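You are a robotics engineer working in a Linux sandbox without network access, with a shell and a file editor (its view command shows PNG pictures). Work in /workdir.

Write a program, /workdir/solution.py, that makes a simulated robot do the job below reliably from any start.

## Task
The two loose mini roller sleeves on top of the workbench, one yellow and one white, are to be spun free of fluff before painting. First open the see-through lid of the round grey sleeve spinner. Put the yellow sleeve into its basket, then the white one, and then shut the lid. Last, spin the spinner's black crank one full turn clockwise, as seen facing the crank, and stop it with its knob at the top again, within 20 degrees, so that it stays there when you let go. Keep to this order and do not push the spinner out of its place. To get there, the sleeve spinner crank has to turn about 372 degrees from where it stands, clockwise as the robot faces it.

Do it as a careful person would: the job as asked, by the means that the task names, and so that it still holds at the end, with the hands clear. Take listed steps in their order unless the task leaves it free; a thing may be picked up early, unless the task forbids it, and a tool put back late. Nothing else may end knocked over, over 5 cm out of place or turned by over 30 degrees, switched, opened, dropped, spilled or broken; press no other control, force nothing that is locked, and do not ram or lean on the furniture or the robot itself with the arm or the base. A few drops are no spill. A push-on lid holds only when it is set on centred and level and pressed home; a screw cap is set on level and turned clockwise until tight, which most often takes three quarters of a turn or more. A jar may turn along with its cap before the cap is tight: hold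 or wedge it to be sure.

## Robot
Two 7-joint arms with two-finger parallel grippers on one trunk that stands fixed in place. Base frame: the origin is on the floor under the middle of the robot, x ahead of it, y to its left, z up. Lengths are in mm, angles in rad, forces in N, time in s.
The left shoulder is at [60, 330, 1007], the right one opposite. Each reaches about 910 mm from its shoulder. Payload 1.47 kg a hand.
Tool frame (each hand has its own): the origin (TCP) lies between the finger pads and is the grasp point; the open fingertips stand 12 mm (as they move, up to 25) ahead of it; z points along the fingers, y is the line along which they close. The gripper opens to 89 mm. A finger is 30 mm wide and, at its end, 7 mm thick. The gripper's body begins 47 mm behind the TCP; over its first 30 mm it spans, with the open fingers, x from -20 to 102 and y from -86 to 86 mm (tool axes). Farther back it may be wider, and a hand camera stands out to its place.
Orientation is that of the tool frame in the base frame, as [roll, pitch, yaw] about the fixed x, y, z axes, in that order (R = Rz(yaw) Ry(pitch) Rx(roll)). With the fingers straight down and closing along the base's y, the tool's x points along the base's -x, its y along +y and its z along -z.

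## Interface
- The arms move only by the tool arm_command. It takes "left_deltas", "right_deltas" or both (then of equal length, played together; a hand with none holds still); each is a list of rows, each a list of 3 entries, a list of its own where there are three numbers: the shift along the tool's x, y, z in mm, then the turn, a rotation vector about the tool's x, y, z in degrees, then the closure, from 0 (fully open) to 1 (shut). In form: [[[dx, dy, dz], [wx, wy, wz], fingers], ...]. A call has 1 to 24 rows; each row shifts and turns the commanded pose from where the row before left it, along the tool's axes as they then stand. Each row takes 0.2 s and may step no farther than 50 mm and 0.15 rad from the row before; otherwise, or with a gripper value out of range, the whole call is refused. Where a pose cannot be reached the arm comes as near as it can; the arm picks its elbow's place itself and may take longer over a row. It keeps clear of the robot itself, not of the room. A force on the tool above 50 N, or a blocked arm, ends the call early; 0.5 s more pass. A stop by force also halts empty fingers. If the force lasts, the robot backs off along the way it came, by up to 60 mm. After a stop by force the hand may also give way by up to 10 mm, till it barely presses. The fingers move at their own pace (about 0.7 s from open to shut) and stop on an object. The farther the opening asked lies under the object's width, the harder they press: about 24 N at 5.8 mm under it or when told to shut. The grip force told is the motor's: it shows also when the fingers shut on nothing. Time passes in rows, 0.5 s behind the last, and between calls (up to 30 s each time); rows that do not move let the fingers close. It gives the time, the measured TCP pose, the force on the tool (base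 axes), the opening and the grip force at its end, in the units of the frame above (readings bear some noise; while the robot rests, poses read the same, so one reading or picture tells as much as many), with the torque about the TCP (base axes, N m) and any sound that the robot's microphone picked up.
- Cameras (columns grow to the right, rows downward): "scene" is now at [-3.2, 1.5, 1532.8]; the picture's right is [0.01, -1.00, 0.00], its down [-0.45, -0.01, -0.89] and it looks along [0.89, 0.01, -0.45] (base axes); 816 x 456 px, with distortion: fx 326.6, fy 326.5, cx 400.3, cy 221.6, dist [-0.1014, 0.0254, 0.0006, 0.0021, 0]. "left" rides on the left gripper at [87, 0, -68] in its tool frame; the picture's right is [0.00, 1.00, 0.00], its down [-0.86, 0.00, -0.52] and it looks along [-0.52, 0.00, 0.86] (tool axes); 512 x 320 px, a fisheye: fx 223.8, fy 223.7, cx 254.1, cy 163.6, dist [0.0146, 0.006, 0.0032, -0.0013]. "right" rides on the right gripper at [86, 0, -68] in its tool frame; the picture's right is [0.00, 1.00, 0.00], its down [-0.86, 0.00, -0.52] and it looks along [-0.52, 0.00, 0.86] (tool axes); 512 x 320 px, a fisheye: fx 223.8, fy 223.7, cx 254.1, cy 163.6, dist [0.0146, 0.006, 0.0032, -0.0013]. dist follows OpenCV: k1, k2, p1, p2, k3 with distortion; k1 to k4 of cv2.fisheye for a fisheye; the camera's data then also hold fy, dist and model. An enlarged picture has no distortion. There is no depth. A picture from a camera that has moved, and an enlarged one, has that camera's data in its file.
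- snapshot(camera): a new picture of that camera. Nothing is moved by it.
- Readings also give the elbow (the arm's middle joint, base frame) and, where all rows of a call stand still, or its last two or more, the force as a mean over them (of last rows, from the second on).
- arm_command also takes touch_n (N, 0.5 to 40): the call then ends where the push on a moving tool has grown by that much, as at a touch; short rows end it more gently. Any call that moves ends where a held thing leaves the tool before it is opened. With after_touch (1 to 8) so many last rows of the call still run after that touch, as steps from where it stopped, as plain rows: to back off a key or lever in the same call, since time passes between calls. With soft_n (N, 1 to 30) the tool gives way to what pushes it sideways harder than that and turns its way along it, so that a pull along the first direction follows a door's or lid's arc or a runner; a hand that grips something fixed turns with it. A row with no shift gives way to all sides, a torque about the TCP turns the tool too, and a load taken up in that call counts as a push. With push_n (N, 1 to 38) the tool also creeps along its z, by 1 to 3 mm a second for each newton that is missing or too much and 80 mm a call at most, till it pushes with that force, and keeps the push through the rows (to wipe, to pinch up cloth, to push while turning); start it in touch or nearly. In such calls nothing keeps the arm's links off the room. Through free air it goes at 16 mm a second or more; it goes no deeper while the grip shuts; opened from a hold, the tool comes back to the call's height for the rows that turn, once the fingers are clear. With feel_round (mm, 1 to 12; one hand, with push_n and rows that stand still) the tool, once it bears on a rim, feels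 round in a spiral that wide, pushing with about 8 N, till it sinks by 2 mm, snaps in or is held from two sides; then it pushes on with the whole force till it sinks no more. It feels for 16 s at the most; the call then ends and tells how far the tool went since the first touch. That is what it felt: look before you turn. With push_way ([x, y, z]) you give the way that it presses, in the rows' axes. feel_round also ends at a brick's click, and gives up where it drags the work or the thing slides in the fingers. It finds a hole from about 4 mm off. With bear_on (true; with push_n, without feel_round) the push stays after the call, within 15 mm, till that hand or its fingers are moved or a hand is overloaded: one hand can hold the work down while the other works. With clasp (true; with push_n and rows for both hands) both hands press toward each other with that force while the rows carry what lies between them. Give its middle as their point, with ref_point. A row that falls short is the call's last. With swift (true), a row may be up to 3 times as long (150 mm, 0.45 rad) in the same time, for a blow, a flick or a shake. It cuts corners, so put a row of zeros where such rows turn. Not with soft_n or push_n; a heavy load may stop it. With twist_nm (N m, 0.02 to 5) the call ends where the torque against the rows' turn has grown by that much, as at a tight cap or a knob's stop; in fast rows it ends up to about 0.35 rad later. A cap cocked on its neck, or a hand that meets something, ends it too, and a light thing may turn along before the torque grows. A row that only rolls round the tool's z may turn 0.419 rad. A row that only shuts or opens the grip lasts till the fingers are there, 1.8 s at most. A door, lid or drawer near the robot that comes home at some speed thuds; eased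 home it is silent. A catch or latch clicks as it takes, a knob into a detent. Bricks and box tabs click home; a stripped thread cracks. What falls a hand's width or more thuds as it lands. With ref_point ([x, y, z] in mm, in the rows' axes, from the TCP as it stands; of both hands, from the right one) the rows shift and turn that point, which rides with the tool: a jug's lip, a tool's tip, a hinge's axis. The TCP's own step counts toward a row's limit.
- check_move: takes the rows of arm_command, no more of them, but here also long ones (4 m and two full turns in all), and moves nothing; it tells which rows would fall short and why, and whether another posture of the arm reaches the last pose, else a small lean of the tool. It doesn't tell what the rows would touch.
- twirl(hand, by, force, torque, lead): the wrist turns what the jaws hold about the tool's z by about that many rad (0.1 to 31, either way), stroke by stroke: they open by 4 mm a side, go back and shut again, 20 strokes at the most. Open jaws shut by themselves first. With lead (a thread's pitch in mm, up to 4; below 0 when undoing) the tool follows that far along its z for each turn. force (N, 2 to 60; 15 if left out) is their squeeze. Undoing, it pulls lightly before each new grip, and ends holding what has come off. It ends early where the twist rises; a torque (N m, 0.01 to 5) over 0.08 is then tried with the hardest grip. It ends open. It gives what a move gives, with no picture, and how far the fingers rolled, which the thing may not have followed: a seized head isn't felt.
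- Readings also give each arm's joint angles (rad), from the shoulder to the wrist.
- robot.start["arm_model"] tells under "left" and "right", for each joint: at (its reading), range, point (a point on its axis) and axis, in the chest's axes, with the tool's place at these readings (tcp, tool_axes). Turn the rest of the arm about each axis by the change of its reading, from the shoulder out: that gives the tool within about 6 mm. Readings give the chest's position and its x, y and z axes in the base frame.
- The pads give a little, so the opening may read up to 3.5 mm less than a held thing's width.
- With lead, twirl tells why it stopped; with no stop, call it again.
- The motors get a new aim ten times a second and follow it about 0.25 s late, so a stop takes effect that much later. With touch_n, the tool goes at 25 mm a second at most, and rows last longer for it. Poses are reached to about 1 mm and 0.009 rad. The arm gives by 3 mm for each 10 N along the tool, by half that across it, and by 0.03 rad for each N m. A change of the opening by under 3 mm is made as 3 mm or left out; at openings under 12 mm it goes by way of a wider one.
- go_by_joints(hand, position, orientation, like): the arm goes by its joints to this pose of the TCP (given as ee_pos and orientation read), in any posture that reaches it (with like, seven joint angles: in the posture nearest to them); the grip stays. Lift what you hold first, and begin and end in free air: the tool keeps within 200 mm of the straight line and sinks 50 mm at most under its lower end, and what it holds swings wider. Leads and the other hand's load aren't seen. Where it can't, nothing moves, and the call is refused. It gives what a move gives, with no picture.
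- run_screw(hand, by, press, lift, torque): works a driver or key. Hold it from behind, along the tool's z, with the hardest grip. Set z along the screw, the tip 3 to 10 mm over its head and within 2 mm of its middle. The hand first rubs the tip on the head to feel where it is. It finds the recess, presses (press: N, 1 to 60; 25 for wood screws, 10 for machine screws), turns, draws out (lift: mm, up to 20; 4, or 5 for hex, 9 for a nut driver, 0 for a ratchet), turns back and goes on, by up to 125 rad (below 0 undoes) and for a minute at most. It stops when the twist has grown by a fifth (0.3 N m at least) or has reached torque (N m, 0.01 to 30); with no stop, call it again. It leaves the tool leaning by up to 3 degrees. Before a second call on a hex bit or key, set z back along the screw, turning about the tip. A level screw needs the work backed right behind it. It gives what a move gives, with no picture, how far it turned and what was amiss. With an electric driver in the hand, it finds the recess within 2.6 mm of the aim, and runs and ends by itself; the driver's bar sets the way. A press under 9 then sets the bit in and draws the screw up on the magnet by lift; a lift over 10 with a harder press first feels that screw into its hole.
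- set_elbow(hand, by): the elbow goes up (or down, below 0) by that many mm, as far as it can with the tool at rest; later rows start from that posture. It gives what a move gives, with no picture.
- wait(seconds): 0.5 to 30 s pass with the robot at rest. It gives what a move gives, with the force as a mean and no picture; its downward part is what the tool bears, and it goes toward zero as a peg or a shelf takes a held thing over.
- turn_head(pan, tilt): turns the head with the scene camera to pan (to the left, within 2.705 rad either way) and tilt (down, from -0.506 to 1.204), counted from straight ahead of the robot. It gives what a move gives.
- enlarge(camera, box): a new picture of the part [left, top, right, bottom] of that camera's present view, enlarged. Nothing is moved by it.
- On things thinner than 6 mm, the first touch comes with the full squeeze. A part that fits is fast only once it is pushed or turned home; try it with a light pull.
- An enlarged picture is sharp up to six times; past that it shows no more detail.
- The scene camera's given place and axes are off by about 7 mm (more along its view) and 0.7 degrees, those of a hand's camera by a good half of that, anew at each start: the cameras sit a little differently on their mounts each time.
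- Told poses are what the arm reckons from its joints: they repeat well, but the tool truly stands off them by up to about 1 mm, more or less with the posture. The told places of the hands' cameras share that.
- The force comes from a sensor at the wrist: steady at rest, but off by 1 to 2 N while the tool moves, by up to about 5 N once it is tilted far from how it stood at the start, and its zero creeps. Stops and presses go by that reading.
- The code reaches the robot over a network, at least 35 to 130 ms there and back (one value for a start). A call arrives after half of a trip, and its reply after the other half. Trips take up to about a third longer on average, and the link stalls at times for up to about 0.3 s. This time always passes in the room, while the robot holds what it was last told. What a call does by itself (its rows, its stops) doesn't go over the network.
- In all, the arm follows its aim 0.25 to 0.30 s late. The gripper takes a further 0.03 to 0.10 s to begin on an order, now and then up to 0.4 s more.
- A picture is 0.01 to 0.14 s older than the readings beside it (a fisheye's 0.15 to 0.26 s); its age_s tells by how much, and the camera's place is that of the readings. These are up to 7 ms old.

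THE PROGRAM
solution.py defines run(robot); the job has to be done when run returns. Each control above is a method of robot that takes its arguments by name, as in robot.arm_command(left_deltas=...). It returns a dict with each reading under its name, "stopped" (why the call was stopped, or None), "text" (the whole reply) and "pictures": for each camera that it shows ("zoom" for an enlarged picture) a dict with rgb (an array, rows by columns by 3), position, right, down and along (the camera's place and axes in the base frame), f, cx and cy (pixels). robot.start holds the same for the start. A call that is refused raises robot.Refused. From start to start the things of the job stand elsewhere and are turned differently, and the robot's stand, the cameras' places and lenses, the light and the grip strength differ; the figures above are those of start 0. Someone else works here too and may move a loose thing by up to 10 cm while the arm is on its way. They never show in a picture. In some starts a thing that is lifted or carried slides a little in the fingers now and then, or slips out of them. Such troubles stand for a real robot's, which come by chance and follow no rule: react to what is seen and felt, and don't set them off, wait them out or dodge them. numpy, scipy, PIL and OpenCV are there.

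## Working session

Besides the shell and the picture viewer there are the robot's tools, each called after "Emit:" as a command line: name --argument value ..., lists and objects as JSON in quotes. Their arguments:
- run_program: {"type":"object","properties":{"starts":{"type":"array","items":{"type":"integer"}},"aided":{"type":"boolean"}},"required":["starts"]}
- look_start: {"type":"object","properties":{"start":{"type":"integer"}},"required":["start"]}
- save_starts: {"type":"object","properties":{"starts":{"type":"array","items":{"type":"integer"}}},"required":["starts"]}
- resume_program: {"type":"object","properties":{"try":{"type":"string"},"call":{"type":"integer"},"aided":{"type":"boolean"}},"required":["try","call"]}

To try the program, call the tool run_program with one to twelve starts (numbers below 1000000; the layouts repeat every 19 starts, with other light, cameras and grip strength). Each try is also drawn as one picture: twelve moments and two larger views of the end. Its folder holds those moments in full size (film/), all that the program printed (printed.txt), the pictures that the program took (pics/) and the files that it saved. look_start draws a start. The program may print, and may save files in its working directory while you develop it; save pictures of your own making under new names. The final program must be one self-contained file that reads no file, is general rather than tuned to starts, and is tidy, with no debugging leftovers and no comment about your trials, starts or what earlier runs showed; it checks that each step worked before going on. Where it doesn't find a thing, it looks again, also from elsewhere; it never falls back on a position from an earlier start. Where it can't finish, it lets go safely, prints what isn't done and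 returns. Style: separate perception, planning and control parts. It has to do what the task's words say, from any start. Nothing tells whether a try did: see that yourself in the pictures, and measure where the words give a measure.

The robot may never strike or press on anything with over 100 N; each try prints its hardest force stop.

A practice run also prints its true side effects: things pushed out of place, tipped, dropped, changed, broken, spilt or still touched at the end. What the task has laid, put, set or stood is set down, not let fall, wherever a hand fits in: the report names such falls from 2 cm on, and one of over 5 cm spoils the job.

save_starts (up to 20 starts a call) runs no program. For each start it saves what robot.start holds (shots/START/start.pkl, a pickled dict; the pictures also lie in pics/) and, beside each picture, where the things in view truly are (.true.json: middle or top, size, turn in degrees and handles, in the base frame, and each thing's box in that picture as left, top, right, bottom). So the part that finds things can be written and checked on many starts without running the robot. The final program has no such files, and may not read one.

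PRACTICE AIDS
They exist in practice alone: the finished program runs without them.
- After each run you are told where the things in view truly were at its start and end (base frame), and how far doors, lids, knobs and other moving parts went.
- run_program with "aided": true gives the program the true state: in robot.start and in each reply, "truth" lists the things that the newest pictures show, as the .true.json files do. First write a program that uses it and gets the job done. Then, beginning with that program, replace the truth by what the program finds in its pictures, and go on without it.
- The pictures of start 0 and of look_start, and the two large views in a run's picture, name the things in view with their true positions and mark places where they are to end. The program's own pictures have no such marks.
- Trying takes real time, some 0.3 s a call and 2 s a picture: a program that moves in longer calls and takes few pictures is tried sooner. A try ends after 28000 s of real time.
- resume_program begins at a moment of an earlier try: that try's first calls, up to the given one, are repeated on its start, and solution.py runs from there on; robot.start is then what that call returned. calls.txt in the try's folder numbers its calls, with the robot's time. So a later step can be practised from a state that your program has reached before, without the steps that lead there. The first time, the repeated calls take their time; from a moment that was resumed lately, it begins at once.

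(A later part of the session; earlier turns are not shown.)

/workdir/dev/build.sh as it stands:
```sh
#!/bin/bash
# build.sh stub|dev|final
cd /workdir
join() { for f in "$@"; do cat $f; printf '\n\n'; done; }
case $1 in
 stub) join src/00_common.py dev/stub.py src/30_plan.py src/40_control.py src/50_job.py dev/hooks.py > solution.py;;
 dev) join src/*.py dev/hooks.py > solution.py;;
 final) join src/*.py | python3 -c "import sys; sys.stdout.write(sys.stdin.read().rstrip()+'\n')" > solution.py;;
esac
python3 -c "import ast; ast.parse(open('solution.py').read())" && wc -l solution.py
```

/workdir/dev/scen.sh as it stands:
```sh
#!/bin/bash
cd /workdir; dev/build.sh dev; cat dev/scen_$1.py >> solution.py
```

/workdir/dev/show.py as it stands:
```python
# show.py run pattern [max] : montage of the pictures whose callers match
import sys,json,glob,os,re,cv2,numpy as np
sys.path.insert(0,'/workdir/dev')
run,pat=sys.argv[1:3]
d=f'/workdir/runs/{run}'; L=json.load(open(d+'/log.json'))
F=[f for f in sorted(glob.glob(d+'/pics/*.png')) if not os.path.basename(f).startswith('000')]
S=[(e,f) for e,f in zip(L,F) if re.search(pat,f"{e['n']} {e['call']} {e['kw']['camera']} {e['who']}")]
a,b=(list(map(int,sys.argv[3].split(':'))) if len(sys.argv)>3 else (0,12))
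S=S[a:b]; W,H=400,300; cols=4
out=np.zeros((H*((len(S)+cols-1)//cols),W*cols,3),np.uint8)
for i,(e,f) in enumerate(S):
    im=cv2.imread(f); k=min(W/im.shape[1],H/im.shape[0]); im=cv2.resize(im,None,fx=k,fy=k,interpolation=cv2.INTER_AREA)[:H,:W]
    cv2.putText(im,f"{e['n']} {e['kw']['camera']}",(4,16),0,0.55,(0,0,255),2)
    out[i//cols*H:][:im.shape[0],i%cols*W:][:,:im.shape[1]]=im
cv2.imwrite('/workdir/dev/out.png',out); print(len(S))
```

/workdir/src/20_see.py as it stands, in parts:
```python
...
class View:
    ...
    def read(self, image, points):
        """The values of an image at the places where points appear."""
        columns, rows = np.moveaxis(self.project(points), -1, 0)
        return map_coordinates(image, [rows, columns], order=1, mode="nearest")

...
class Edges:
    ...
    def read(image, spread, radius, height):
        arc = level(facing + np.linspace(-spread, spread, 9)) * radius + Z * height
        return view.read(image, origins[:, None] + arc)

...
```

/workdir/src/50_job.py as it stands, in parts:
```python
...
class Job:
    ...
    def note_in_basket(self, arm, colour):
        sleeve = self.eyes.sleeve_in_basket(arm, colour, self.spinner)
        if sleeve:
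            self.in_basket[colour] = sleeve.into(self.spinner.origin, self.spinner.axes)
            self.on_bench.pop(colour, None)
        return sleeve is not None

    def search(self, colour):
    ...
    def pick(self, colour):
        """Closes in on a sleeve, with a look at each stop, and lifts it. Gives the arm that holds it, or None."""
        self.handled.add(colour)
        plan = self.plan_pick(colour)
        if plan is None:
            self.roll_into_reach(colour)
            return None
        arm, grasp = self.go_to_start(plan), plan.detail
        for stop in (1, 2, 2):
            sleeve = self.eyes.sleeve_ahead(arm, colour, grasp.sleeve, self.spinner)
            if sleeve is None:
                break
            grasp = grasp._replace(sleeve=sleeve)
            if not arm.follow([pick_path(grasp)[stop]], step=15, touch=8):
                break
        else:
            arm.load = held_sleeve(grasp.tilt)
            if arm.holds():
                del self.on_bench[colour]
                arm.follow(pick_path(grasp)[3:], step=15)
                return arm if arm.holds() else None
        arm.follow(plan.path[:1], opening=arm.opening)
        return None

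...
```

```bash
cd /workdir && grep -E "PLAN.*\(|sleeve_on_bench \[|sleeve_ahead|FIT (left|right) white" runs/025_start4/log.txt | grep -vE "snapshot|wait |NOTE" | cut -c1-200 | sed -n 14,50p; python3 dev/show.py 025_start4 'enlarge.*(sleeve_ahead|best_sleeve<sleeve_on_bench)' 6:18
```

```text
   FIT left white [647.69 240.74 929.16] [0. 0. 1.] 1.7
  = sleeve_ahead ['white'] Sleeve(centre=array([647.69, 240.74, 929.16]), axis=array([0., 0., 1.]))
168 t=None cpu=27 enlarge enlarge<sleeve_ahead<g<pick<g<pick lid96.2 sl[628, -31, 1027]t0 sl[648, 239, 930]t0 crank168.0 sp[640, -45, 994]y-180.0
   FIT left white [648.51 240.59 929.16] [0. 0. 1.] 1.67
  = sleeve_ahead ['white'] Sleeve(centre=array([648.51, 240.59, 929.16]), axis=array([0., 0., 1.]))
PLAN left 0.78 (array([664., -68., 976.]), array([-40.,   0.,  20.]), 9) [ 0.54  0.14  0.01  1.53  0.18  0.61 -0.24] [ 0.57  0.38 -0.01  1.36  0.09  0.88 -0.17]
   FIT right white [651.34 169.65 897.16] [-0.19  0.98  0.  ] 1.26
  = sleeve_on_bench ['white'] Sleeve(centre=array([651.34, 169.65, 897.16]), axis=array([-0.19,  0.98,  0.  ]))
PLAN left 3.99 (45, array([-0., -0., -1.]), 70.0, array([651.34, 169.65, 897.16]), array([-0.19,  0.98,  0.  ])) [ 0.29  0.37 -0.55  1.74  1.02  1.33  1.13] [ 0.36  0.47 -0.47  1.79  1.14  1.16  1.09]
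215 t=None cpu=33 enlarge enlarge<sleeve_ahead<g<pick<g<pick lid96.2 sl[628, -31, 1027]t0 sl[651, 170, 897]t90 crank168.0 sp[640, -45, 994]y-180.0
   FIT left white [651.09 166.66 897.16] [-0.19  0.98  0.  ] 1.14
  = sleeve_ahead ['white'] Sleeve(centre=array([651.09, 166.66, 897.16]), axis=array([-0.19,  0.98,  0.  ]))
219 t=None cpu=34 enlarge enlarge<sleeve_ahead<g<pick<g<pick lid96.2 sl[628, -31, 1027]t0 sl[651, 170, 897]t90 crank168.0 sp[640, -45, 994]y-180.0
   FIT left white [652.56 166.52 897.16] [-0.22  0.97  0.  ] 0.89
  = sleeve_ahead ['white'] Sleeve(centre=array([652.56, 166.52, 897.16]), axis=array([-0.22,  0.97,  0.  ]))
223 t=None cpu=34 enlarge enlarge<sleeve_ahead<g<pick<g<pick lid96.2 sl[628, -31, 1027]t0 sl[651, 170, 897]t90 crank168.0 sp[640, -45, 994]y-180.0
   FIT left white [648.94 173.26 897.16] [-0.18  0.98  0.  ] 0.69
  = sleeve_ahead ['white'] None
   FIT left white [651.5  170.15 897.16] [-0.18  0.98  0.  ] 1.27
  = sleeve_on_bench ['white'] Sleeve(centre=array([651.5 , 170.15, 897.16]), axis=array([-0.18,  0.98,  0.  ]))
PLAN left 4.8 (45, array([-0., -0., -1.]), 70.0, array([651.5 , 170.15, 897.16]), array([-0.18,  0.98,  0.  ])) [-0.19  0.33  0.02  1.75  0.85  1.21  1.21] [-0.1   0.43  0.08  1.8   0.92  1.    1.17]
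252 t=None cpu=38 enlarge enlarge<sleeve_ahead<g<pick<g<pick lid96.2 sl[628, -31, 1027]t0 sl[651, 170, 897]t90 crank168.0 sp[640, -45, 994]y-180.0
   FIT left white [651.29 167.02 897.16] [-0.19  0.98  0.  ] 1.17
  = sleeve_ahead ['white'] Sleeve(centre=array([651.29, 167.02, 897.16]), axis=array([-0.19,  0.98,  0.  ]))
256 t=None cpu=38 enlarge enlarge<sleeve_ahead<g<pick<g<pick lid96.2 sl[628, -31, 1027]t0 sl[651, 170, 897]t90 crank168.0 sp[640, -45, 994]y-180.0
   FIT left white [651.62 168.45 897.16] [-0.21  0.98  0.  ] 0.96
  = sleeve_ahead ['white'] Sleeve(centre=array([651.62, 168.45, 897.16]), axis=array([-0.21,  0.98,  0.  ]))
260 t=None cpu=38 enlarge enlarge<sleeve_ahead<g<pick<g<pick lid96.2 sl[628, -31, 1027]t0 sl[651, 170, 897]t90 crank168.0 sp[640, -45, 994]y-180.0
   FIT left white [647.87 171.7  897.16] [-0.15  0.99  0.  ] 0.69
  = sleeve_ahead ['white'] None
   FIT left white [651.   169.54 897.16] [-0.18  0.98  0.  ] 1.26
  = sleeve_on_bench ['white'] Sleeve(centre=array([651.  , 169.54, 897.16]), axis=array([-0.18,  0.98,  0.  ]))
PLAN left 5.76 (45, array([-0., -0., -1.]), 70.0, array([651.  , 169.54, 897.16]), array([-0.18,  0.98,  0.  ])) [ 0.34  0.39 -0.61  1.73  1.04  1.35  1.12] [ 0.41  0.49 -0.54  1.78  1.16  1.19  1.07]
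288 t=None cpu=42 enlarge enlarge<sleeve_ahead<g<pick<g<pick lid96.2 sl[628, -31, 1027]t0 sl[651, 170, 897]t90 crank168.0 sp[640, -45, 994]y-180.0
   FIT left white [651.22 166.89 897.16] [-0.19  0.98  0.  ] 1.14
  = sleeve_ahead ['white'] Sleeve(centre=array([651.22, 166.89, 897.16]), axis=array([-0.19,  0.98,  0.  ]))
292 t=None cpu=42 enlarge enlarge<sleeve_ahead<g<pick<g<pick lid96.2 sl[628, -31, 1027]t0 sl[651, 170, 897]t90 crank168.0 sp[640, -45, 994]y-180.0
12
```

View /workdir/dev/out.png

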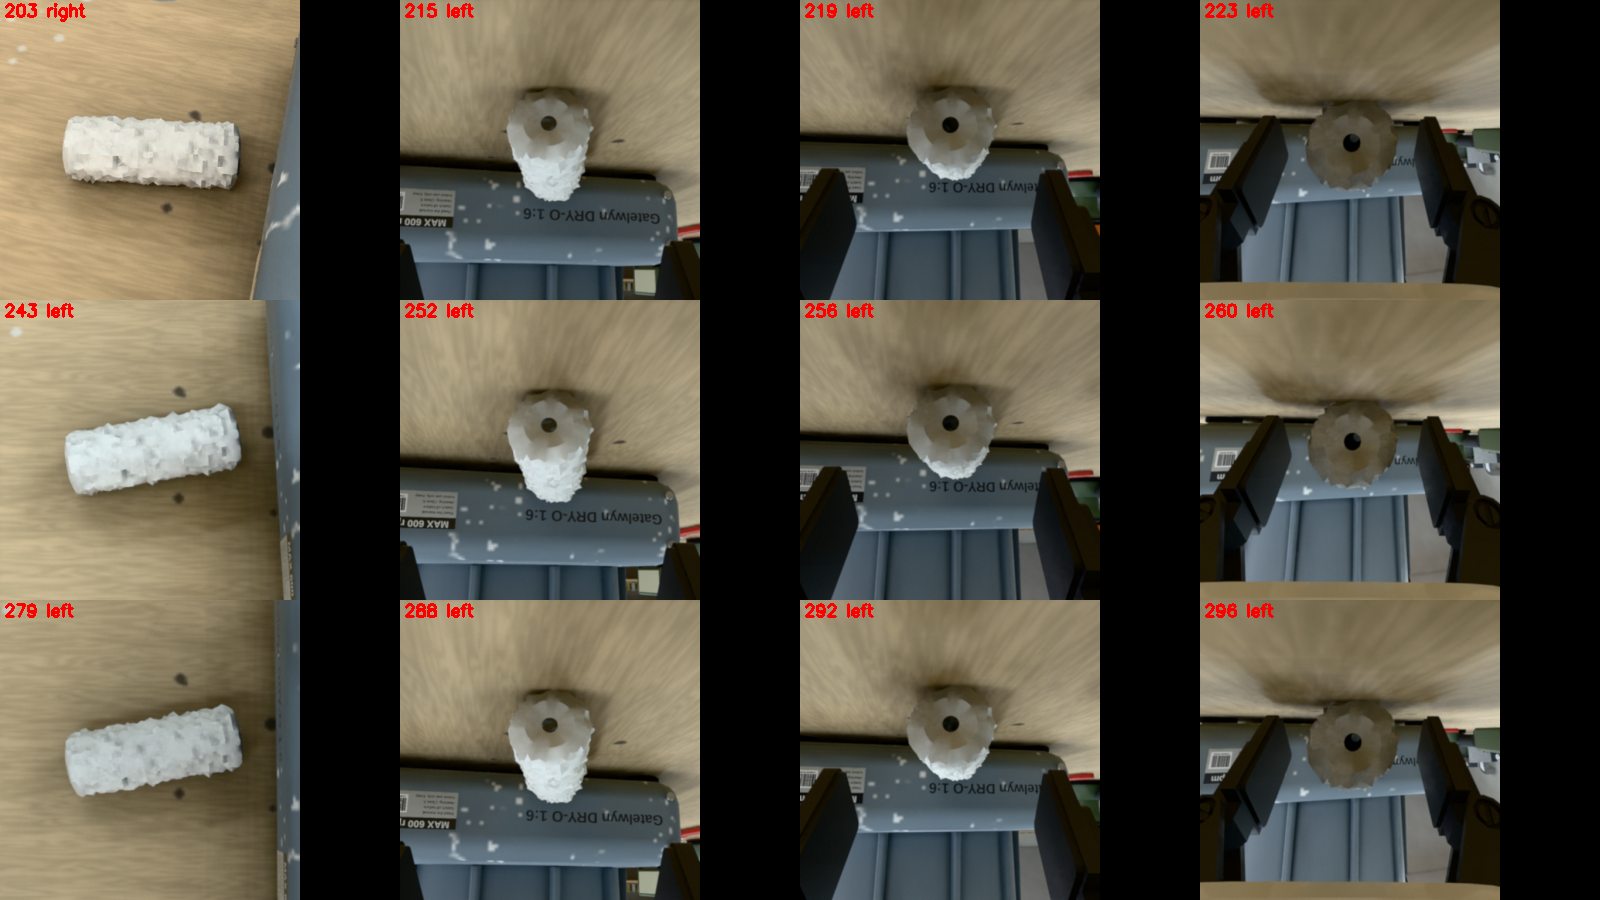

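```bash
cd /workdir && python3 - <<'EOF'
def edit(p,pairs):
    s=open(p).read()
    for a,b in pairs:
        assert s.count(a)==1,(p,a,s.count(a)); s=s.replace(a,b)
    open(p,'w').write(s)
edit('src/50_job.py',[
('''            if sleeve is None:
                break
            grasp = grasp._replace(sleeve=sleeve)
''','''            if sleeve:
                grasp = grasp._replace(sleeve=sleeve)
            elif grasp.sleeve.upright:  # one that lies shows only its shaded end here, so the look from above holds
                break
'''),
])
EOF
dev/scen.sh slip
```

```text
1953 solution.py
```

Emit:
run_program --starts '[4,7,8,9,10,11,12,13]' --aided true

```text
start 4: the program ran to its end; ended at 1014 s after 792 calls; force stops 0; side effects: none; picture: runs/026_start4/film.png
truly, at the start (base frame, mm): sleeve spinner lid middle [640.0, -39.0, 1112.0], turned to -0.0 degrees (shut 0.0, open 100.0); new mini sleeve middle [534.0, 398.0, 930.0], turned 107.0 degrees; new mini sleeve middle [648.0, 239.0, 930.0], turned 4.0 degrees; sleeve spinner crank middle [481.0, -22.0, 993.0], turned to 168.0 degrees (shut 0.0, open 360.0)
truly, at the end (base frame, mm): sleeve spinner lid middle [640.0, -39.0, 1112.0], turned to -0.0 degrees (shut 0.0, open 100.0); new mini sleeve middle [669.0, -49.0, 1027.0], turned 138.0 degrees; new mini sleeve middle [619.0, -57.0, 1027.0], turned 28.0 degrees; sleeve spinner crank middle [481.0, -26.0, 993.0], turned to 534.6 degrees (shut 0.0, open 360.0)
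truly, parts that move: sleeve spinner lid turns from 0 (shut) to 100 (open) degrees: -0 at the start, -0 to 96 on the way, -0 at the end; sleeve spinner crank turns from 0 (shut) to 360 (open) degrees: 168 at the start, 167.9 to 534.6 on the way, 534.6 at the end; sleeve spinner basket turns from 0 (shut) to 360 (open) degrees: 1008 at the start, 1007.4 to 3207.6 on the way, 3207.6 at the end; sleeve spinner basket turns from 0 (shut) to 360 (open) degrees: 1008 at the start, 1007.4 to 1008 on the way, 1007.4 at the end; batten frame left screw turns from 0 (shut) to 1440 (open) degrees: -0 at the start, -0 to -0 on the way, -0 at the end; batten frame left screw shank slides from 0 (shut) to 12 (open) mm: 0 at the start, 0 to 0 on the way, 0 at the end; batten frame right screw turns from 0 (shut) to 1440 (open) degrees: -0 at the start, -0 to -0 on the way, -0 at the end; batten frame right screw shank slides from 0 (shut) to 12 (open) mm: 0 at the start, 0 to 0 on the way, 0 at the end
NOTE drop from [ 612.  218. 1175.] [-0.1  -0.03  0.99]
NOTE pick ['yellow'] None
NOTE pick ['yellow'] None
NOTE pick ['yellow'] None
NOTE trouble in pick the yellow sleeve is out of reach
NOTE trouble in put_in the yellow sleeve is out of reach
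NOTE pick ['yellow'] None
NOTE pick ['yellow'] None
506 t=593.6 cpu=61 go_by_joints go_to_posture<gtp<travel<<genexpr><move<go_to_start l p=[510.2, 187.1, 1215.4] F=[-0.1, -0.3, -1.1] w=0.0  stopped (left hand): the held thing left the tool; the commanded pose is n
NOTE drop from [ 649.  240. 1030.] [-0.    0.01  1.  ]
655 t=795.8 cpu=90 arm_command follow<follow<glide<move<go_to_start<gts l p=[642.5, 238.6, 1144.4] F=[0.3, -0.1, -0.1] w=0.0  stopped in row 4 (left hand): the held thing left the tool; the commanded 
NOTE calls 792 t 1012.9 cpu 113

start 7: the program ran to its end; ended at 1250 s after 1088 calls; force stops 0; side effects: none; picture: runs/026_start7/film.png
truly, at the start (base frame, mm): sleeve spinner lid middle [640.0, -139.0, 1112.0], turned to -0.0 degrees (shut 0.0, open 100.0); new mini sleeve middle [540.0, 304.0, 930.0], turned -127.0 degrees; new mini sleeve middle [593.0, 246.0, 930.0], turned 6.0 degrees; sleeve spinner crank middle [481.0, -122.0, 993.0], turned to 168.0 degrees (shut 0.0, open 360.0); sleeve spinner basket middle [640.0, -150.0, 1014.0], turned to 1008.0 degrees (shut 0.0, open 360.0)
truly, at the end (base frame, mm): sleeve spinner lid middle [640.0, -293.0, 1255.0], turned to 96.6 degrees (shut 0.0, open 100.0); new mini sleeve middle [620.0, -120.0, 1027.0], turned 172.0 degrees; new mini sleeve middle [594.0, -15.0, 1005.0], turned -24.0 degrees; sleeve spinner crank middle [481.0, -122.0, 993.0], turned to 167.9 degrees (shut 0.0, open 360.0)
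truly, parts that move: sleeve spinner lid turns from 0 (shut) to 100 (open) degrees: -0 at the start, -0 to 96.6 on the way, 96.6 at the end; sleeve spinner crank turns from 0 (shut) to 360 (open) degrees: 168 at the start, 167.9 to 168 on the way, 167.9 at the end; sleeve spinner basket turns from 0 (shut) to 360 (open) degrees: 1008 at the start, 1007.7 to 1008 on the way, 1007.7 at the end; sleeve spinner basket turns from 0 (shut) to 360 (open) degrees: 1008 at the start, 1007.7 to 1008 on the way, 1007.7 at the end; batten frame left screw turns from 0 (shut) to 1440 (open) degrees: -0 at the start, -0 to -0 on the way, -0 at the end; batten frame left screw shank slides from 0 (shut) to 12 (open) mm: 0 at the start, 0 to 0 on the way, 0 at the end; batten frame right screw turns from 0 (shut) to 1440 (open) degrees: -0 at the start, -0 to -0 on the way, -0 at the end; batten frame right screw shank slides from 0 (shut) to 12 (open) mm: 0 at the start, 0 to 0 on the way, 0 at the end
NOTE drop from [ 629. -130. 1205.] [-0.22  0.17  0.96]
NOTE drop from [ 581.   -6. 1242.] [-0.13  0.14  0.98]
NOTE sleeve_ahead ['white'] None
NOTE pick ['white'] None
NOTE trouble in search the white sleeve is nowhere to be seen
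NOTE trouble in put_in the white sleeve is nowhere to be seen
NOTE trouble in search the white sleeve is nowhere to be seen
NOTE trouble in put_in the white sleeve is nowhere to be seen
NOTE sleeve_ahead ['white'] None
NOTE pick ['white'] None
NOTE trouble in search the white sleeve is nowhere to be seen
NOTE trouble in put_in the white sleeve is nowhere to be seen
NOTE trouble in search the white sleeve is nowhere to be seen
NOTE trouble in put_in the white sleeve is nowhere to be seen
Not done: putting the white sleeve in, shutting the lid, turning the crank. Reason: the white sleeve is nowhere to be seen.
NOTE calls 1088 t 1249.8 cpu 155

start 8: the program ran to its end; ended at 629 s after 455 calls; force stops 0; side effects: none; picture: runs/026_start8/film.png
truly, at the start (base frame, mm): sleeve spinner lid middle [690.0, -89.0, 1112.0], turned to -0.0 degrees (shut 0.0, open 100.0); new mini sleeve middle [553.0, 260.0, 930.0], turned 106.0 degrees; new mini sleeve middle [705.0, 86.0, 930.0], turned -65.0 degrees; sleeve spinner crank middle [531.0, -72.0, 993.0], turned to 168.0 degrees (shut 0.0, open 360.0)
truly, at the end (base frame, mm): sleeve spinner lid middle [690.0, -89.0, 1112.0], turned to -0.0 degrees (shut 0.0, open 100.0); new mini sleeve middle [719.0, -95.0, 1027.0], turned -32.0 degrees; new mini sleeve middle [681.0, -130.0, 1027.0], turned -160.0 degrees; sleeve spinner crank middle [531.0, -77.0, 993.0], turned to 536.2 degrees (shut 0.0, open 360.0)
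truly, parts that move: sleeve spinner lid turns from 0 (shut) to 100 (open) degrees: -0 at the start, -0 to 96.3 on the way, -0 at the end; sleeve spinner crank turns from 0 (shut) to 360 (open) degrees: 168 at the start, 167.9 to 536.2 on the way, 536.2 at the end; sleeve spinner basket turns from 0 (shut) to 360 (open) degrees: 1008 at the start, 1007.3 to 3217.1 on the way, 3217.1 at the end; sleeve spinner basket turns from 0 (shut) to 360 (open) degrees: 1008 at the start, 1007.5 to 1008 on the way, 1007.5 at the end; batten frame left screw turns from 0 (shut) to 1440 (open) degrees: -0 at the start, -0 to -0 on the way, -0 at the end; batten frame left screw shank slides from 0 (shut) to 12 (open) mm: 0 at the start, 0 to 0 on the way, 0 at the end; heat gun switch slides from 0 (shut) to 14 (open) mm: 0 at the start, 0 to 0 on the way, 0 at the end
NOTE drop from [ 538.  241. 1064.] [-0.  0.  1.]
NOTE drop from [ 667.  141. 1103.] [ 0.   -0.01  1.  ]
NOTE pick ['white'] None
NOTE calls 455 t 627.6 cpu 68

start 9: the program ran to its end; ended at 472 s after 333 calls; force stops 0; side effects: none; picture: runs/026_start9/film.png
truly, at the start (base frame, mm): sleeve spinner lid middle [690.0, -39.0, 1112.0], turned to -0.0 degrees (shut 0.0, open 100.0); new mini sleeve middle [550.0, 395.0, 930.0], turned 12.0 degrees; new mini sleeve middle [689.0, 451.0, 930.0], turned 54.0 degrees; sleeve spinner crank middle [531.0, -22.0, 993.0], turned to 168.0 degrees (shut 0.0, open 360.0)
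truly, at the end (base frame, mm): sleeve spinner lid middle [690.0, -39.0, 1112.0], turned to -0.0 degrees (shut 0.0, open 100.0); new mini sleeve middle [710.0, -34.0, 1027.0], turned 70.0 degrees; new mini sleeve middle [672.0, -70.0, 1027.0], turned 80.0 degrees; sleeve spinner crank middle [531.0, -30.0, 993.0], turned to 539.7 degrees (shut 0.0, open 360.0)
truly, parts that move: sleeve spinner lid turns from 0 (shut) to 100 (open) degrees: -0 at the start, -0 to 96.3 on the way, -0 at the end; sleeve spinner crank turns from 0 (shut) to 360 (open) degrees: 168 at the start, 167.9 to 539.7 on the way, 539.7 at the end; sleeve spinner basket turns from 0 (shut) to 360 (open) degrees: 1008 at the start, 1007.6 to 3238.3 on the way, 3238.3 at the end; sleeve spinner basket turns from 0 (shut) to 360 (open) degrees: 1008 at the start, 1007.3 to 2140.8 on the way, 2140.8 at the end; batten frame left screw turns from 0 (shut) to 1440 (open) degrees: -0 at the start, -0 to -0 on the way, -0 at the end; batten frame left screw shank slides from 0 (shut) to 12 (open) mm: 0 at the start, 0 to 0 on the way, 0 at the end; batten frame right screw turns from 0 (shut) to 1440 (open) degrees: -0 at the start, -0 to -0 on the way, -0 at the end; batten frame right screw shank slides from 0 (shut) to 12 (open) mm: 0 at the start, 0 to 0 on the way, 0 at the end
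NOTE drop from [ 549.  394. 1037.] [ 0. -0.  1.]
NOTE drop from [ 689.  452. 1030.] [ 0. -0.  1.]
NOTE calls 333 t 470.8 cpu 49

start 10: the program ran to its end; ended at 514 s after 363 calls; force stops 0; side effects: none; picture: runs/026_start10/film.png
truly, at the start (base frame, mm): sleeve spinner lid middle [690.0, -139.0, 1112.0], turned to -0.0 degrees (shut 0.0, open 100.0); new mini sleeve middle [643.0, 148.0, 930.0], turned 54.0 degrees; new mini sleeve middle [572.0, 179.0, 930.0], turned 60.0 degrees; sleeve spinner crank middle [531.0, -122.0, 993.0], turned to 168.0 degrees (shut 0.0, open 360.0)
truly, at the end (base frame, mm): sleeve spinner lid middle [690.0, -139.0, 1112.0], turned to -0.0 degrees (shut 0.0, open 100.0); new mini sleeve middle [705.0, -130.0, 1027.0], turned 38.0 degrees; new mini sleeve middle [675.0, -176.0, 1027.0], turned 59.0 degrees; sleeve spinner crank middle [531.0, -126.0, 993.0], turned to 534.4 degrees (shut 0.0, open 360.0)
truly, parts that move: sleeve spinner lid turns from 0 (shut) to 100 (open) degrees: -0 at the start, -0 to 96.4 on the way, -0 at the end; sleeve spinner crank turns from 0 (shut) to 360 (open) degrees: 168 at the start, 167.9 to 534.4 on the way, 534.4 at the end; sleeve spinner basket turns from 0 (shut) to 360 (open) degrees: 1008 at the start, 1007.6 to 3206.5 on the way, 3206.5 at the end; sleeve spinner basket turns from 0 (shut) to 360 (open) degrees: 1008 at the start, 1007.6 to 1009 on the way, 1009 at the end; batten frame left screw turns from 0 (shut) to 1440 (open) degrees: -0 at the start, -0 to -0 on the way, -0 at the end; batten frame left screw shank slides from 0 (shut) to 12 (open) mm: 0 at the start, 0 to 0 on the way, 0 at the end
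NOTE drop from [ 617.  119. 1019.] [ 0. -0.  1.]
NOTE drop from [ 562.  168. 1006.] [-0. -0.  1.]
NOTE calls 363 t 513.4 cpu 60

start 11: the program ran to its end; ended at 689 s after 481 calls; force stops 0; side effects: new mini sleeve was dropped, not set down; new mini sleeve was dropped, not set down; picture: runs/026_start11/film.png
truly, at the start (base frame, mm): sleeve spinner lid middle [640.0, -39.0, 1112.0], turned to -0.0 degrees (shut 0.0, open 100.0); new mini sleeve middle [553.0, 413.0, 930.0], turned -19.0 degrees; new mini sleeve middle [761.0, 270.0, 930.0], turned 107.0 degrees; sleeve spinner crank middle [481.0, -22.0, 993.0], turned to 168.0 degrees (shut 0.0, open 360.0)
truly, at the end (base frame, mm): sleeve spinner lid middle [640.0, -39.0, 1112.0], turned to -0.0 degrees (shut 0.0, open 100.0); new mini sleeve middle [669.0, -52.0, 1027.0], turned -44.0 degrees; new mini sleeve middle [621.0, -50.0, 1027.0], turned -60.0 degrees; sleeve spinner crank middle [481.0, -26.0, 993.0], turned to 534.3 degrees (shut 0.0, open 360.0)
truly, parts that move: sleeve spinner lid turns from 0 (shut) to 100 (open) degrees: -0 at the start, -0 to 96 on the way, -0 at the end; sleeve spinner crank turns from 0 (shut) to 360 (open) degrees: 168 at the start, 167.9 to 534.3 on the way, 534.3 at the end; sleeve spinner basket turns from 0 (shut) to 360 (open) degrees: 1008 at the start, 1007.4 to 3205.7 on the way, 3205.7 at the end; sleeve spinner basket turns from 0 (shut) to 360 (open) degrees: 1008 at the start, 1007.4 to 1008 on the way, 1007.4 at the end; batten frame left screw turns from 0 (shut) to 1440 (open) degrees: -0 at the start, -0 to -0 on the way, -0 at the end; batten frame left screw shank slides from 0 (shut) to 12 (open) mm: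 0 at the start, 0 to 0 on the way, 0 at the end; batten frame right screw turns from 0 (shut) to 1440 (open) degrees: -0 at the start, -0 to -0 on the way, -0 at the end; batten frame right screw shank slides from 0 (shut) to 12 (open) mm: 0 at the start, 0 to 0 on the way, 0 at the end
NOTE drop from [ 621.  226. 1199.] [-0.02 -0.09  1.  ]
NOTE drop from [ 705.  175. 1219.] [-0.26  0.17  0.95]
NOTE pick ['white'] None
NOTE pick ['white'] None
NOTE calls 481 t 687.5 cpu 69

start 12: the program ran to its end; ended at 784 s after 586 calls; force stops 0; side effects: none; picture: runs/026_start12/film.png
truly, at the start (base frame, mm): sleeve spinner lid middle [640.0, -139.0, 1112.0], turned to -0.0 degrees (shut 0.0, open 100.0); new mini sleeve middle [768.0, 243.0, 930.0], turned 106.0 degrees; new mini sleeve middle [667.0, 60.0, 930.0], turned -176.0 degrees; sleeve spinner crank middle [481.0, -122.0, 993.0], turned to 168.0 degrees (shut 0.0, open 360.0); sleeve spinner basket middle [640.0, -150.0, 1014.0], turned to 1008.0 degrees (shut 0.0, open 360.0)
truly, at the end (base frame, mm): sleeve spinner lid middle [640.0, -139.0, 1112.0], turned to -0.0 degrees (shut 0.0, open 100.0); new mini sleeve middle [644.0, -110.0, 1025.0], turned 115.0 degrees; new mini sleeve middle [665.0, -149.0, 1027.0], turned 125.0 degrees; sleeve spinner crank middle [481.0, -127.0, 993.0], turned to 535.2 degrees (shut 0.0, open 360.0)
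truly, parts that move: sleeve spinner lid turns from 0 (shut) to 100 (open) degrees: -0 at the start, -0 to 96 on the way, -0 at the end; sleeve spinner crank turns from 0 (shut) to 360 (open) degrees: 168 at the start, 168 to 535.2 on the way, 535.2 at the end; sleeve spinner basket turns from 0 (shut) to 360 (open) degrees: 1008 at the start, 1007.8 to 3211 on the way, 3211 at the end; sleeve spinner basket turns from 0 (shut) to 360 (open) degrees: 1008 at the start, 1007.8 to 2163.1 on the way, 2163.1 at the end; cordless driver direction switch slides from 0 (shut) to 14 (open) mm: 0 at the start, 0 to 0 on the way, 0 at the end; heat gun switch slides from 0 (shut) to 14 (open) mm: 0 at the start, 0 to 0 on the way, 0 at the end; batten frame left screw turns from 0 (shut) to 1440 (open) degrees: -0 at the start, -0 to -0 on the way, -0 at the end; batten frame right screw turns from 0 (shut) to 1440 (open) degrees: -0 at the start, -0 to -0 on the way, -0 at the end
NOTE drop from [ 629. -114. 1214.] [-0.23  0.18  0.96]
NOTE drop from [ 664.   62. 1151.] [0.01 0.   1.  ]
NOTE trouble in search the white sleeve is nowhere to be seen
NOTE trouble in put_in the white sleeve is nowhere to be seen
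432 t=536.1 cpu=65 arm_command follow<follow<glide<move<go_to_start<gts r p=[498.5, 125.7, 1151.5] F=[0.2, 0.3, -1.4] w=0.0  stopped in row 5 (right hand): the held thing left the tool; the commanded
NOTE sleeve_ahead ['white'] None
NOTE sleeve_ahead ['white'] None
NOTE calls 586 t 782.7 cpu 85

start 13: the program ran to its end; ended at 1100 s after 967 calls; force stops 0; side effects: new mini sleeve on the floor; picture: runs/026_start13/film.png
truly, at the start (base frame, mm): sleeve spinner lid middle [354.0, -551.0, 1112.0], turned to -0.0 degrees (shut 0.0, open 100.0); new mini sleeve middle [657.0, -402.0, 930.0], turned 135.0 degrees; sleeve spinner basket top [346.0, -559.0, 977.0], turned 63.0 degrees; new mini sleeve middle [385.0, -281.0, 930.0], turned -93.0 degrees; sleeve spinner crank middle [254.0, -427.0, 993.0], turned to 168.0 degrees (shut 0.0, open 360.0); sleeve spinner basket middle [346.0, -559.0, 1014.0], turned to 1008.0 degrees (shut 0.0, open 360.0); sleeve spinner middle [350.0, -555.0, 994.0], turned 135.0 degrees
truly, at the end (base frame, mm): sleeve spinner lid middle [245.0, -660.0, 1256.0], turned to 96.4 degrees (shut 0.0, open 100.0); new mini sleeve middle [363.0, -574.0, 1027.0], turned -153.0 degrees; sleeve spinner basket top [346.0, -559.0, 977.0], turned 63.0 degrees; sleeve spinner crank middle [254.0, -427.0, 993.0], turned to 168.0 degrees (shut 0.0, open 360.0); sleeve spinner basket middle [346.0, -559.0, 1014.0], turned to 1007.7 degrees (shut 0.0, open 360.0); sleeve spinner middle [350.0, -555.0, 994.0], turned 135.0 degrees
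truly, parts that move: sleeve spinner lid turns from 0 (shut) to 100 (open) degrees: -0 at the start, -0 to 96.4 on the way, 96.4 at the end; sleeve spinner crank turns from 0 (shut) to 360 (open) degrees: 168 at the start, 168 to 168 on the way, 168 at the end; sleeve spinner basket turns from 0 (shut) to 360 (open) degrees: 1008 at the start, 1007.7 to 1008 on the way, 1007.7 at the end; sleeve spinner basket turns from 0 (shut) to 360 (open) degrees: 1008 at the start, 1007.7 to 1008 on the way, 1007.7 at the end; heat gun switch slides from 0 (shut) to 14 (open) mm: 0 at the start, 0 to 0 on the way, 0 at the end; batten frame left screw turns from 0 (shut) to 1440 (open) degrees: -0 at the start, -0 to -0 on the way, -0 at the end; batten frame right screw turns from 0 (shut) to 1440 (open) degrees: -0 at the start, -0 to -0 on the way, -0 at the end; batten frame right screw shank slides from 0 (shut) to 12 (open) mm: 0 at the start, 0 to 0 on the way, 0 at the end
NOTE drop from [ 657. -401. 1091.] [0. 0. 1.]
NOTE drop from [ 389. -279. 1140.] [ 0. -0.  1.]
NOTE trouble in search the white sleeve is nowhere to be seen
NOTE trouble in put_in the white sleeve is nowhere to be seen
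NOTE trouble in search the white sleeve is nowhere to be seen
NOTE trouble in put_in the white sleeve is nowhere to be seen
NOTE trouble in search the white sleeve is nowhere to be seen
NOTE trouble in put_in the white sleeve is nowhere to be seen
NOTE trouble in search the white sleeve is nowhere to be seen
NOTE trouble in put_in the white sleeve is nowhere to be seen
Not done: putting the white sleeve in, shutting the lid, turning the crank. Reason: the white sleeve is nowhere to be seen.
NOTE calls 967 t 1099.6 cpu 149
```

```bash
cd /workdir && grep -E "drop from|sleeve_on_bench|FIT (left|right) white|trouble|PLAN.*\(" runs/026_start12/log.txt | grep -vE "snapshot|wait |best_sleeve" | cut -c1-190 | sed -n 6,70p; echo; grep -E "drop from|sleeve_on_bench|trouble|PLAN.*\(|roll_into_reach \[" runs/026_start4/log.txt | grep -vE "snapshot|wait |best_sleeve" | cut -c1-190 | sed -n 2,40p
```

```text
   FIT left white [667.07  62.09 930.42] [0. 0. 1.] 1.71
   FIT left white [667.69  61.08 930.42] [0. 0. 1.] 1.71
PLAN left 0.48 (array([ 658., -152.,  977.]), array([-29.,   0.,  10.]), 18) [ 0.85  0.42 -0.19  1.09 -0.09  0.87  0.24] [ 0.83  0.5  -0.17  1.24 -0.05  0.81  0.22]
NOTE drop from [ 664.   62. 1151.] [0.01 0.   1.  ]
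195 t=None cpu=33 enlarge enlarge<sleeve_on_bench<g<search<g<put_in lid96.0 sl[653, -110, 1030]t23 sl[723, 98, 897]t90 crank168.0 sp[640, -145, 994]y-180.0
   FIT right white [723.82  98.26 898.42] [0.87 0.49 0.  ] 1.54
  = sleeve_on_bench ['white'] Sleeve(centre=array([723.82,  98.26, 898.42]), axis=array([0.87, 0.49, 0.  ]))
PLAN left 1.75 (75, array([-0., -0., -1.]), 70.0, array([723.82,  98.26, 898.42]), array([-0.87, -0.49, -0.  ])) [ 0.38  0.6   0.13  1.16 -0.31  1.26 -2.07] [ 0.35  0.69  0.12  1.27 -0.33  1
   FIT left white [726.51 100.73 898.42] [-0.88 -0.48  0.  ] 1.53
   FIT left white [726.45 100.7  898.42] [-0.87 -0.49  0.  ] 1.37
   FIT left white [726.95 101.29 898.42] [-0.87 -0.49  0.  ] 1.59
PLAN left 0.59 (array([500., 131., 880.]), array([-64.,   0.,   0.]), 0) [-0.1  -0.29  0.11  2.55  1.67  1.08 -2.22] [-0.16 -0.17  0.04  2.64  1.67  1.17 -2.44]
250 t=None cpu=41 enlarge enlarge<sleeve_on_bench<g<search<g<put_in 
   FIT left white [151.88 286.84 898.42] [-0.71  0.71  0.  ] 0.16
   FIT left white [ 259.88 -187.16  898.42] [0.26 0.97 0.  ] 0.07
   FIT left white [ 271.88 -157.16  930.42] [0. 0. 1.] 0.08
   FIT left white [175.88 262.84 930.42] [0. 0. 1.] 0.15
  = sleeve_on_bench ['white'] None
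258 t=None cpu=42 enlarge enlarge<sleeve_on_bench<g<search<g<put_in 
   FIT left white [ 307.88 -163.16  898.42] [0. 1. 0.] 0.11
   FIT left white [223.88 250.84 898.42] [-0.71  0.71  0.  ] 0.07
   FIT left white [336.03  49.51 930.42] [0. 0. 1.] 0.33
   FIT left white [ 319.88 -121.16  930.42] [0. 0. 1.] 0.06
  = sleeve_on_bench ['white'] None
269 t=None cpu=43 enlarge enlarge<sleeve_on_bench<g<search<g<put_in 
   FIT left white [950.38 393.04 898.42] [1.   0.05 0.  ] 0.69
   FIT left white [1325.2   160.07  898.42] [-0.44  0.9   0.  ] 0.43
   FIT left white [934.82 123.32 930.42] [0. 0. 1.] 0.33
   FIT left white [613.88 316.84 930.42] [0. 0. 1.] 0.19
  = sleeve_on_bench ['white'] None
280 t=None cpu=44 enlarge enlarge<sleeve_on_bench<g<search<g<put_in 
   FIT left white [247.88 286.84 898.42] [-0.5   0.87  0.  ] 0.17
   FIT left white [795.9  -89.21 898.42] [-0.01  1.    0.  ] 0.74
   FIT left white [271.88 262.84 930.42] [0. 0. 1.] 0.08
   FIT left white [ 367.88 -103.16  930.42] [0. 0. 1.] 0.09
  = sleeve_on_bench ['white'] None
292 t=None cpu=45 enlarge enlarge<sleeve_on_bench<g<search<g<put_in 
   FIT left white [917.73 155.18 898.42] [-0.17  0.99  0.  ] 0.4
   FIT left white [987.43 395.77 898.42] [1.   0.05 0.  ] 0.49
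   FIT left white [920.99 172.78 930.42] [0. 0. 1.] 0.12
   FIT left white [541.88 280.84 930.42] [0. 0. 1.] 0.16
  = sleeve_on_bench ['white'] None
308 t=None cpu=47 enlarge enlarge<sleeve_on_bench<g<search<g<put_in 
   FIT left white [517.45 161.06 898.42] [0.45 0.89 0.  ] 0.96
   FIT left white [ 177.48 -337.74  898.42] [ 1.   -0.02  0.  ] 1.0
   FIT left white [500.61 127.37 930.42] [0. 0. 1.] 0.99
   FIT left white [ 302.83 -140.17  930.42] [0. 0. 1.] 0.84
  = sleeve_on_bench ['white'] None
329 t=None cpu=49 enlarge enlarge<sleeve_on_bench<g<search<g<put_in 
   FIT right white [ 481.88 -121.16  898.42] [0. 1. 0.] 0.2
   FIT right white [ 775.76 -647.28  898.42] [-0.05  1.    0.  ] 0.56
   FIT right white [ 481.88 -163.16  930.42] [0. 0. 1.] 0.2
   FIT right white [ 426.58 -385.15  930.42] [0. 0. 1.] 0.0
  = sleeve_on_bench ['white'] None
344 t=None cpu=51 enlarge enlarge<sleeve_on_bench<g<search<g<put_in 
   FIT right white [953.28 388.31 898.42] [1.   0.05 0.  ] 0.28
   FIT right white [241.88 412.84 898.42] [-0.97  0.26  0.  ] 0.18
   FIT right white [283.88 394.84 930.42] [0. 0. 1.] 0.15
   FIT right white [481.88 118.84 930.42] [0. 0. 1.] 0.22
  = sleeve_on_bench ['white'] None
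362 t=None cpu=52 enlarge enlarge<sleeve_on_bench<g<search<g<put_in 
   FIT left white [1110.62 -206.46  898.42] [ 1.   -0.02  0.  ] 0.5
   FIT left white [1142.43 -175.66  898.42] [1.   0.07 0.  ] 0.41
   FIT left white [679.88  16.84 930.42] [0. 0. 1.] 0.05
   FIT left white [817.88  82.84 930.42] [0. 0. 1.] 0.07

PLAN left 0.56 (array([662., -65., 976.]), array([-34.,   0.,  10.]), 35) [ 0.53  0.13  0.05  1.49 -0.    0.74 -0.01] [ 0.54  0.29  0.05  1.54 -0.02  0.7   0.  ]
NOTE drop from [ 612.  218. 1175.] [-0.1  -0.03  0.99]
147 t=None cpu=23 enlarge enlarge<sleeve_on_bench<g<search<g<put_in lid96.0 sl[620, 152, 897]t90 sl[648, 239, 930]t0 crank168.0 sp[640, -45, 994]y-180.0
  = sleeve_on_bench ['yellow'] Sleeve(centre=array([621.48, 152.2 , 897.33]), axis=array([-0.16,  0.99,  0.  ]))
180 t=None cpu=26 enlarge enlarge<sleeve_on_bench<g<search<g<put_in lid96.0 sl[645, 156, 897]t90 sl[648, 239, 930]t0 crank168.0 sp[640, -45, 994]y-180.0
  = sleeve_on_bench ['yellow'] Sleeve(centre=array([644.9 , 154.95, 897.33]), axis=array([-0.15,  0.99,  0.  ]))
213 t=None cpu=30 enlarge enlarge<sleeve_on_bench<g<search<g<put_in lid96.0 sl[661, 158, 897]t90 sl[648, 239, 930]t0 crank168.0 sp[640, -45, 994]y180.0
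  = sleeve_on_bench ['yellow'] None
224 t=None cpu=31 enlarge enlarge<sleeve_on_bench<g<search<g<put_in lid96.0 sl[661, 158, 897]t90 sl[648, 239, 930]t0 crank168.0 sp[640, -45, 994]y180.0
  = sleeve_on_bench ['yellow'] Sleeve(centre=array([662.66, 158.47, 897.33]), axis=array([-0.15,  0.99,  0.  ]))
257 t=None cpu=34 enlarge enlarge<sleeve_on_bench<g<search<g<put_in lid96.0 sl[678, 161, 897]t90 sl[648, 239, 930]t0 crank168.0 sp[640, -45, 994]y180.0
  = sleeve_on_bench ['yellow'] None
268 t=None cpu=35 enlarge enlarge<sleeve_on_bench<g<search<g<put_in lid96.0 sl[678, 161, 897]t90 sl[648, 239, 930]t0 crank168.0 sp[640, -45, 994]y180.0
  = sleeve_on_bench ['yellow'] None
280 t=None cpu=37 enlarge enlarge<sleeve_on_bench<g<search<g<put_in lid96.0 sl[678, 161, 897]t90 sl[648, 239, 930]t0 crank168.0 sp[640, -45, 994]y180.0
  = sleeve_on_bench ['yellow'] None
293 t=None cpu=38 enlarge enlarge<sleeve_on_bench<g<search<g<put_in lid96.0 sl[678, 161, 897]t90 sl[648, 239, 930]t0 crank168.0 sp[640, -45, 994]y180.0
  = sleeve_on_bench ['yellow'] None
308 t=None cpu=39 enlarge enlarge<sleeve_on_bench<g<search<g<put_in lid96.0 sl[678, 161, 897]t90 sl[648, 239, 930]t0 crank168.0 sp[640, -45, 994]y180.0
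  = sleeve_on_bench ['yellow'] Sleeve(centre=array([679.34, 157.26, 897.33]), axis=array([-0.15,  0.99,  0.  ]))
NOTE trouble in pick the yellow sleeve is out of reach
NOTE trouble in put_in the yellow sleeve is out of reach
334 t=None cpu=42 enlarge enlarge<sleeve_on_bench<g<search<g<put_in lid96.0 sl[678, 161, 897]t90 sl[648, 239, 930]t0 crank168.0 sp[640, -45, 994]y180.0
  = sleeve_on_bench ['yellow'] None
345 t=None cpu=43 enlarge enlarge<sleeve_on_bench<g<search<g<put_in lid96.0 sl[678, 161, 897]t90 sl[648, 239, 930]t0 crank168.0 sp[640, -45, 994]y180.0
  = sleeve_on_bench ['yellow'] None
357 t=None cpu=45 enlarge enlarge<sleeve_on_bench<g<search<g<put_in lid96.0 sl[678, 161, 897]t90 sl[648, 239, 930]t0 crank168.0 sp[640, -45, 994]y180.0
  = sleeve_on_bench ['yellow'] Sleeve(centre=array([677.8 , 162.55, 897.33]), axis=array([-0.17,  0.99,  0.  ]))
396 t=None cpu=49 enlarge enlarge<sleeve_on_bench<g<search<g<put_in lid96.0 sl[703, 164, 897]t90 sl[648, 239, 930]t0 crank168.0 sp[640, -45, 994]y180.0
  = sleeve_on_bench ['yellow'] None
408 t=None cpu=50 enlarge enlarge<sleeve_on_bench<g<search<g<put_in lid96.0 sl[703, 164, 897]t90 sl[648, 239, 930]t0 crank168.0 sp[640, -45, 994]y180.0
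  = sleeve_on_bench ['yellow'] None
419 t=None cpu=51 enlarge enlarge<sleeve_on_bench<g<search<g<put_in lid96.0 sl[703, 164, 897]t90 sl[648, 239, 930]t0 crank168.0 sp[640, -45, 994]y180.0
  = sleeve_on_bench ['yellow'] None
431 t=None cpu=52 enlarge enlarge<sleeve_on_bench<g<search<g<put_in lid96.0 sl[703, 164, 897]t90 sl[648, 239, 930]t0 crank168.0 sp[640, -45, 994]y180.0
  = sleeve_on_bench ['yellow'] None
446 t=None cpu=54 enlarge enlarge<sleeve_on_bench<g<search<g<put_in lid96.0 sl[703, 164, 897]t90 sl[648, 239, 930]t0 crank168.0 sp[640, -45, 994]y180.0
  = sleeve_on_bench ['yellow'] Sleeve(centre=array([704.25, 161.2 , 897.33]), axis=array([-0.15,  0.99,  0.  ]))
477 t=None cpu=57 enlarge enlarge<sleeve_on_bench<g<search<g<put_in lid96.0 sl[728, 168, 897]t90 sl[648, 239, 930]t0 crank168.0 sp[640, -45, 994]y180.0
```

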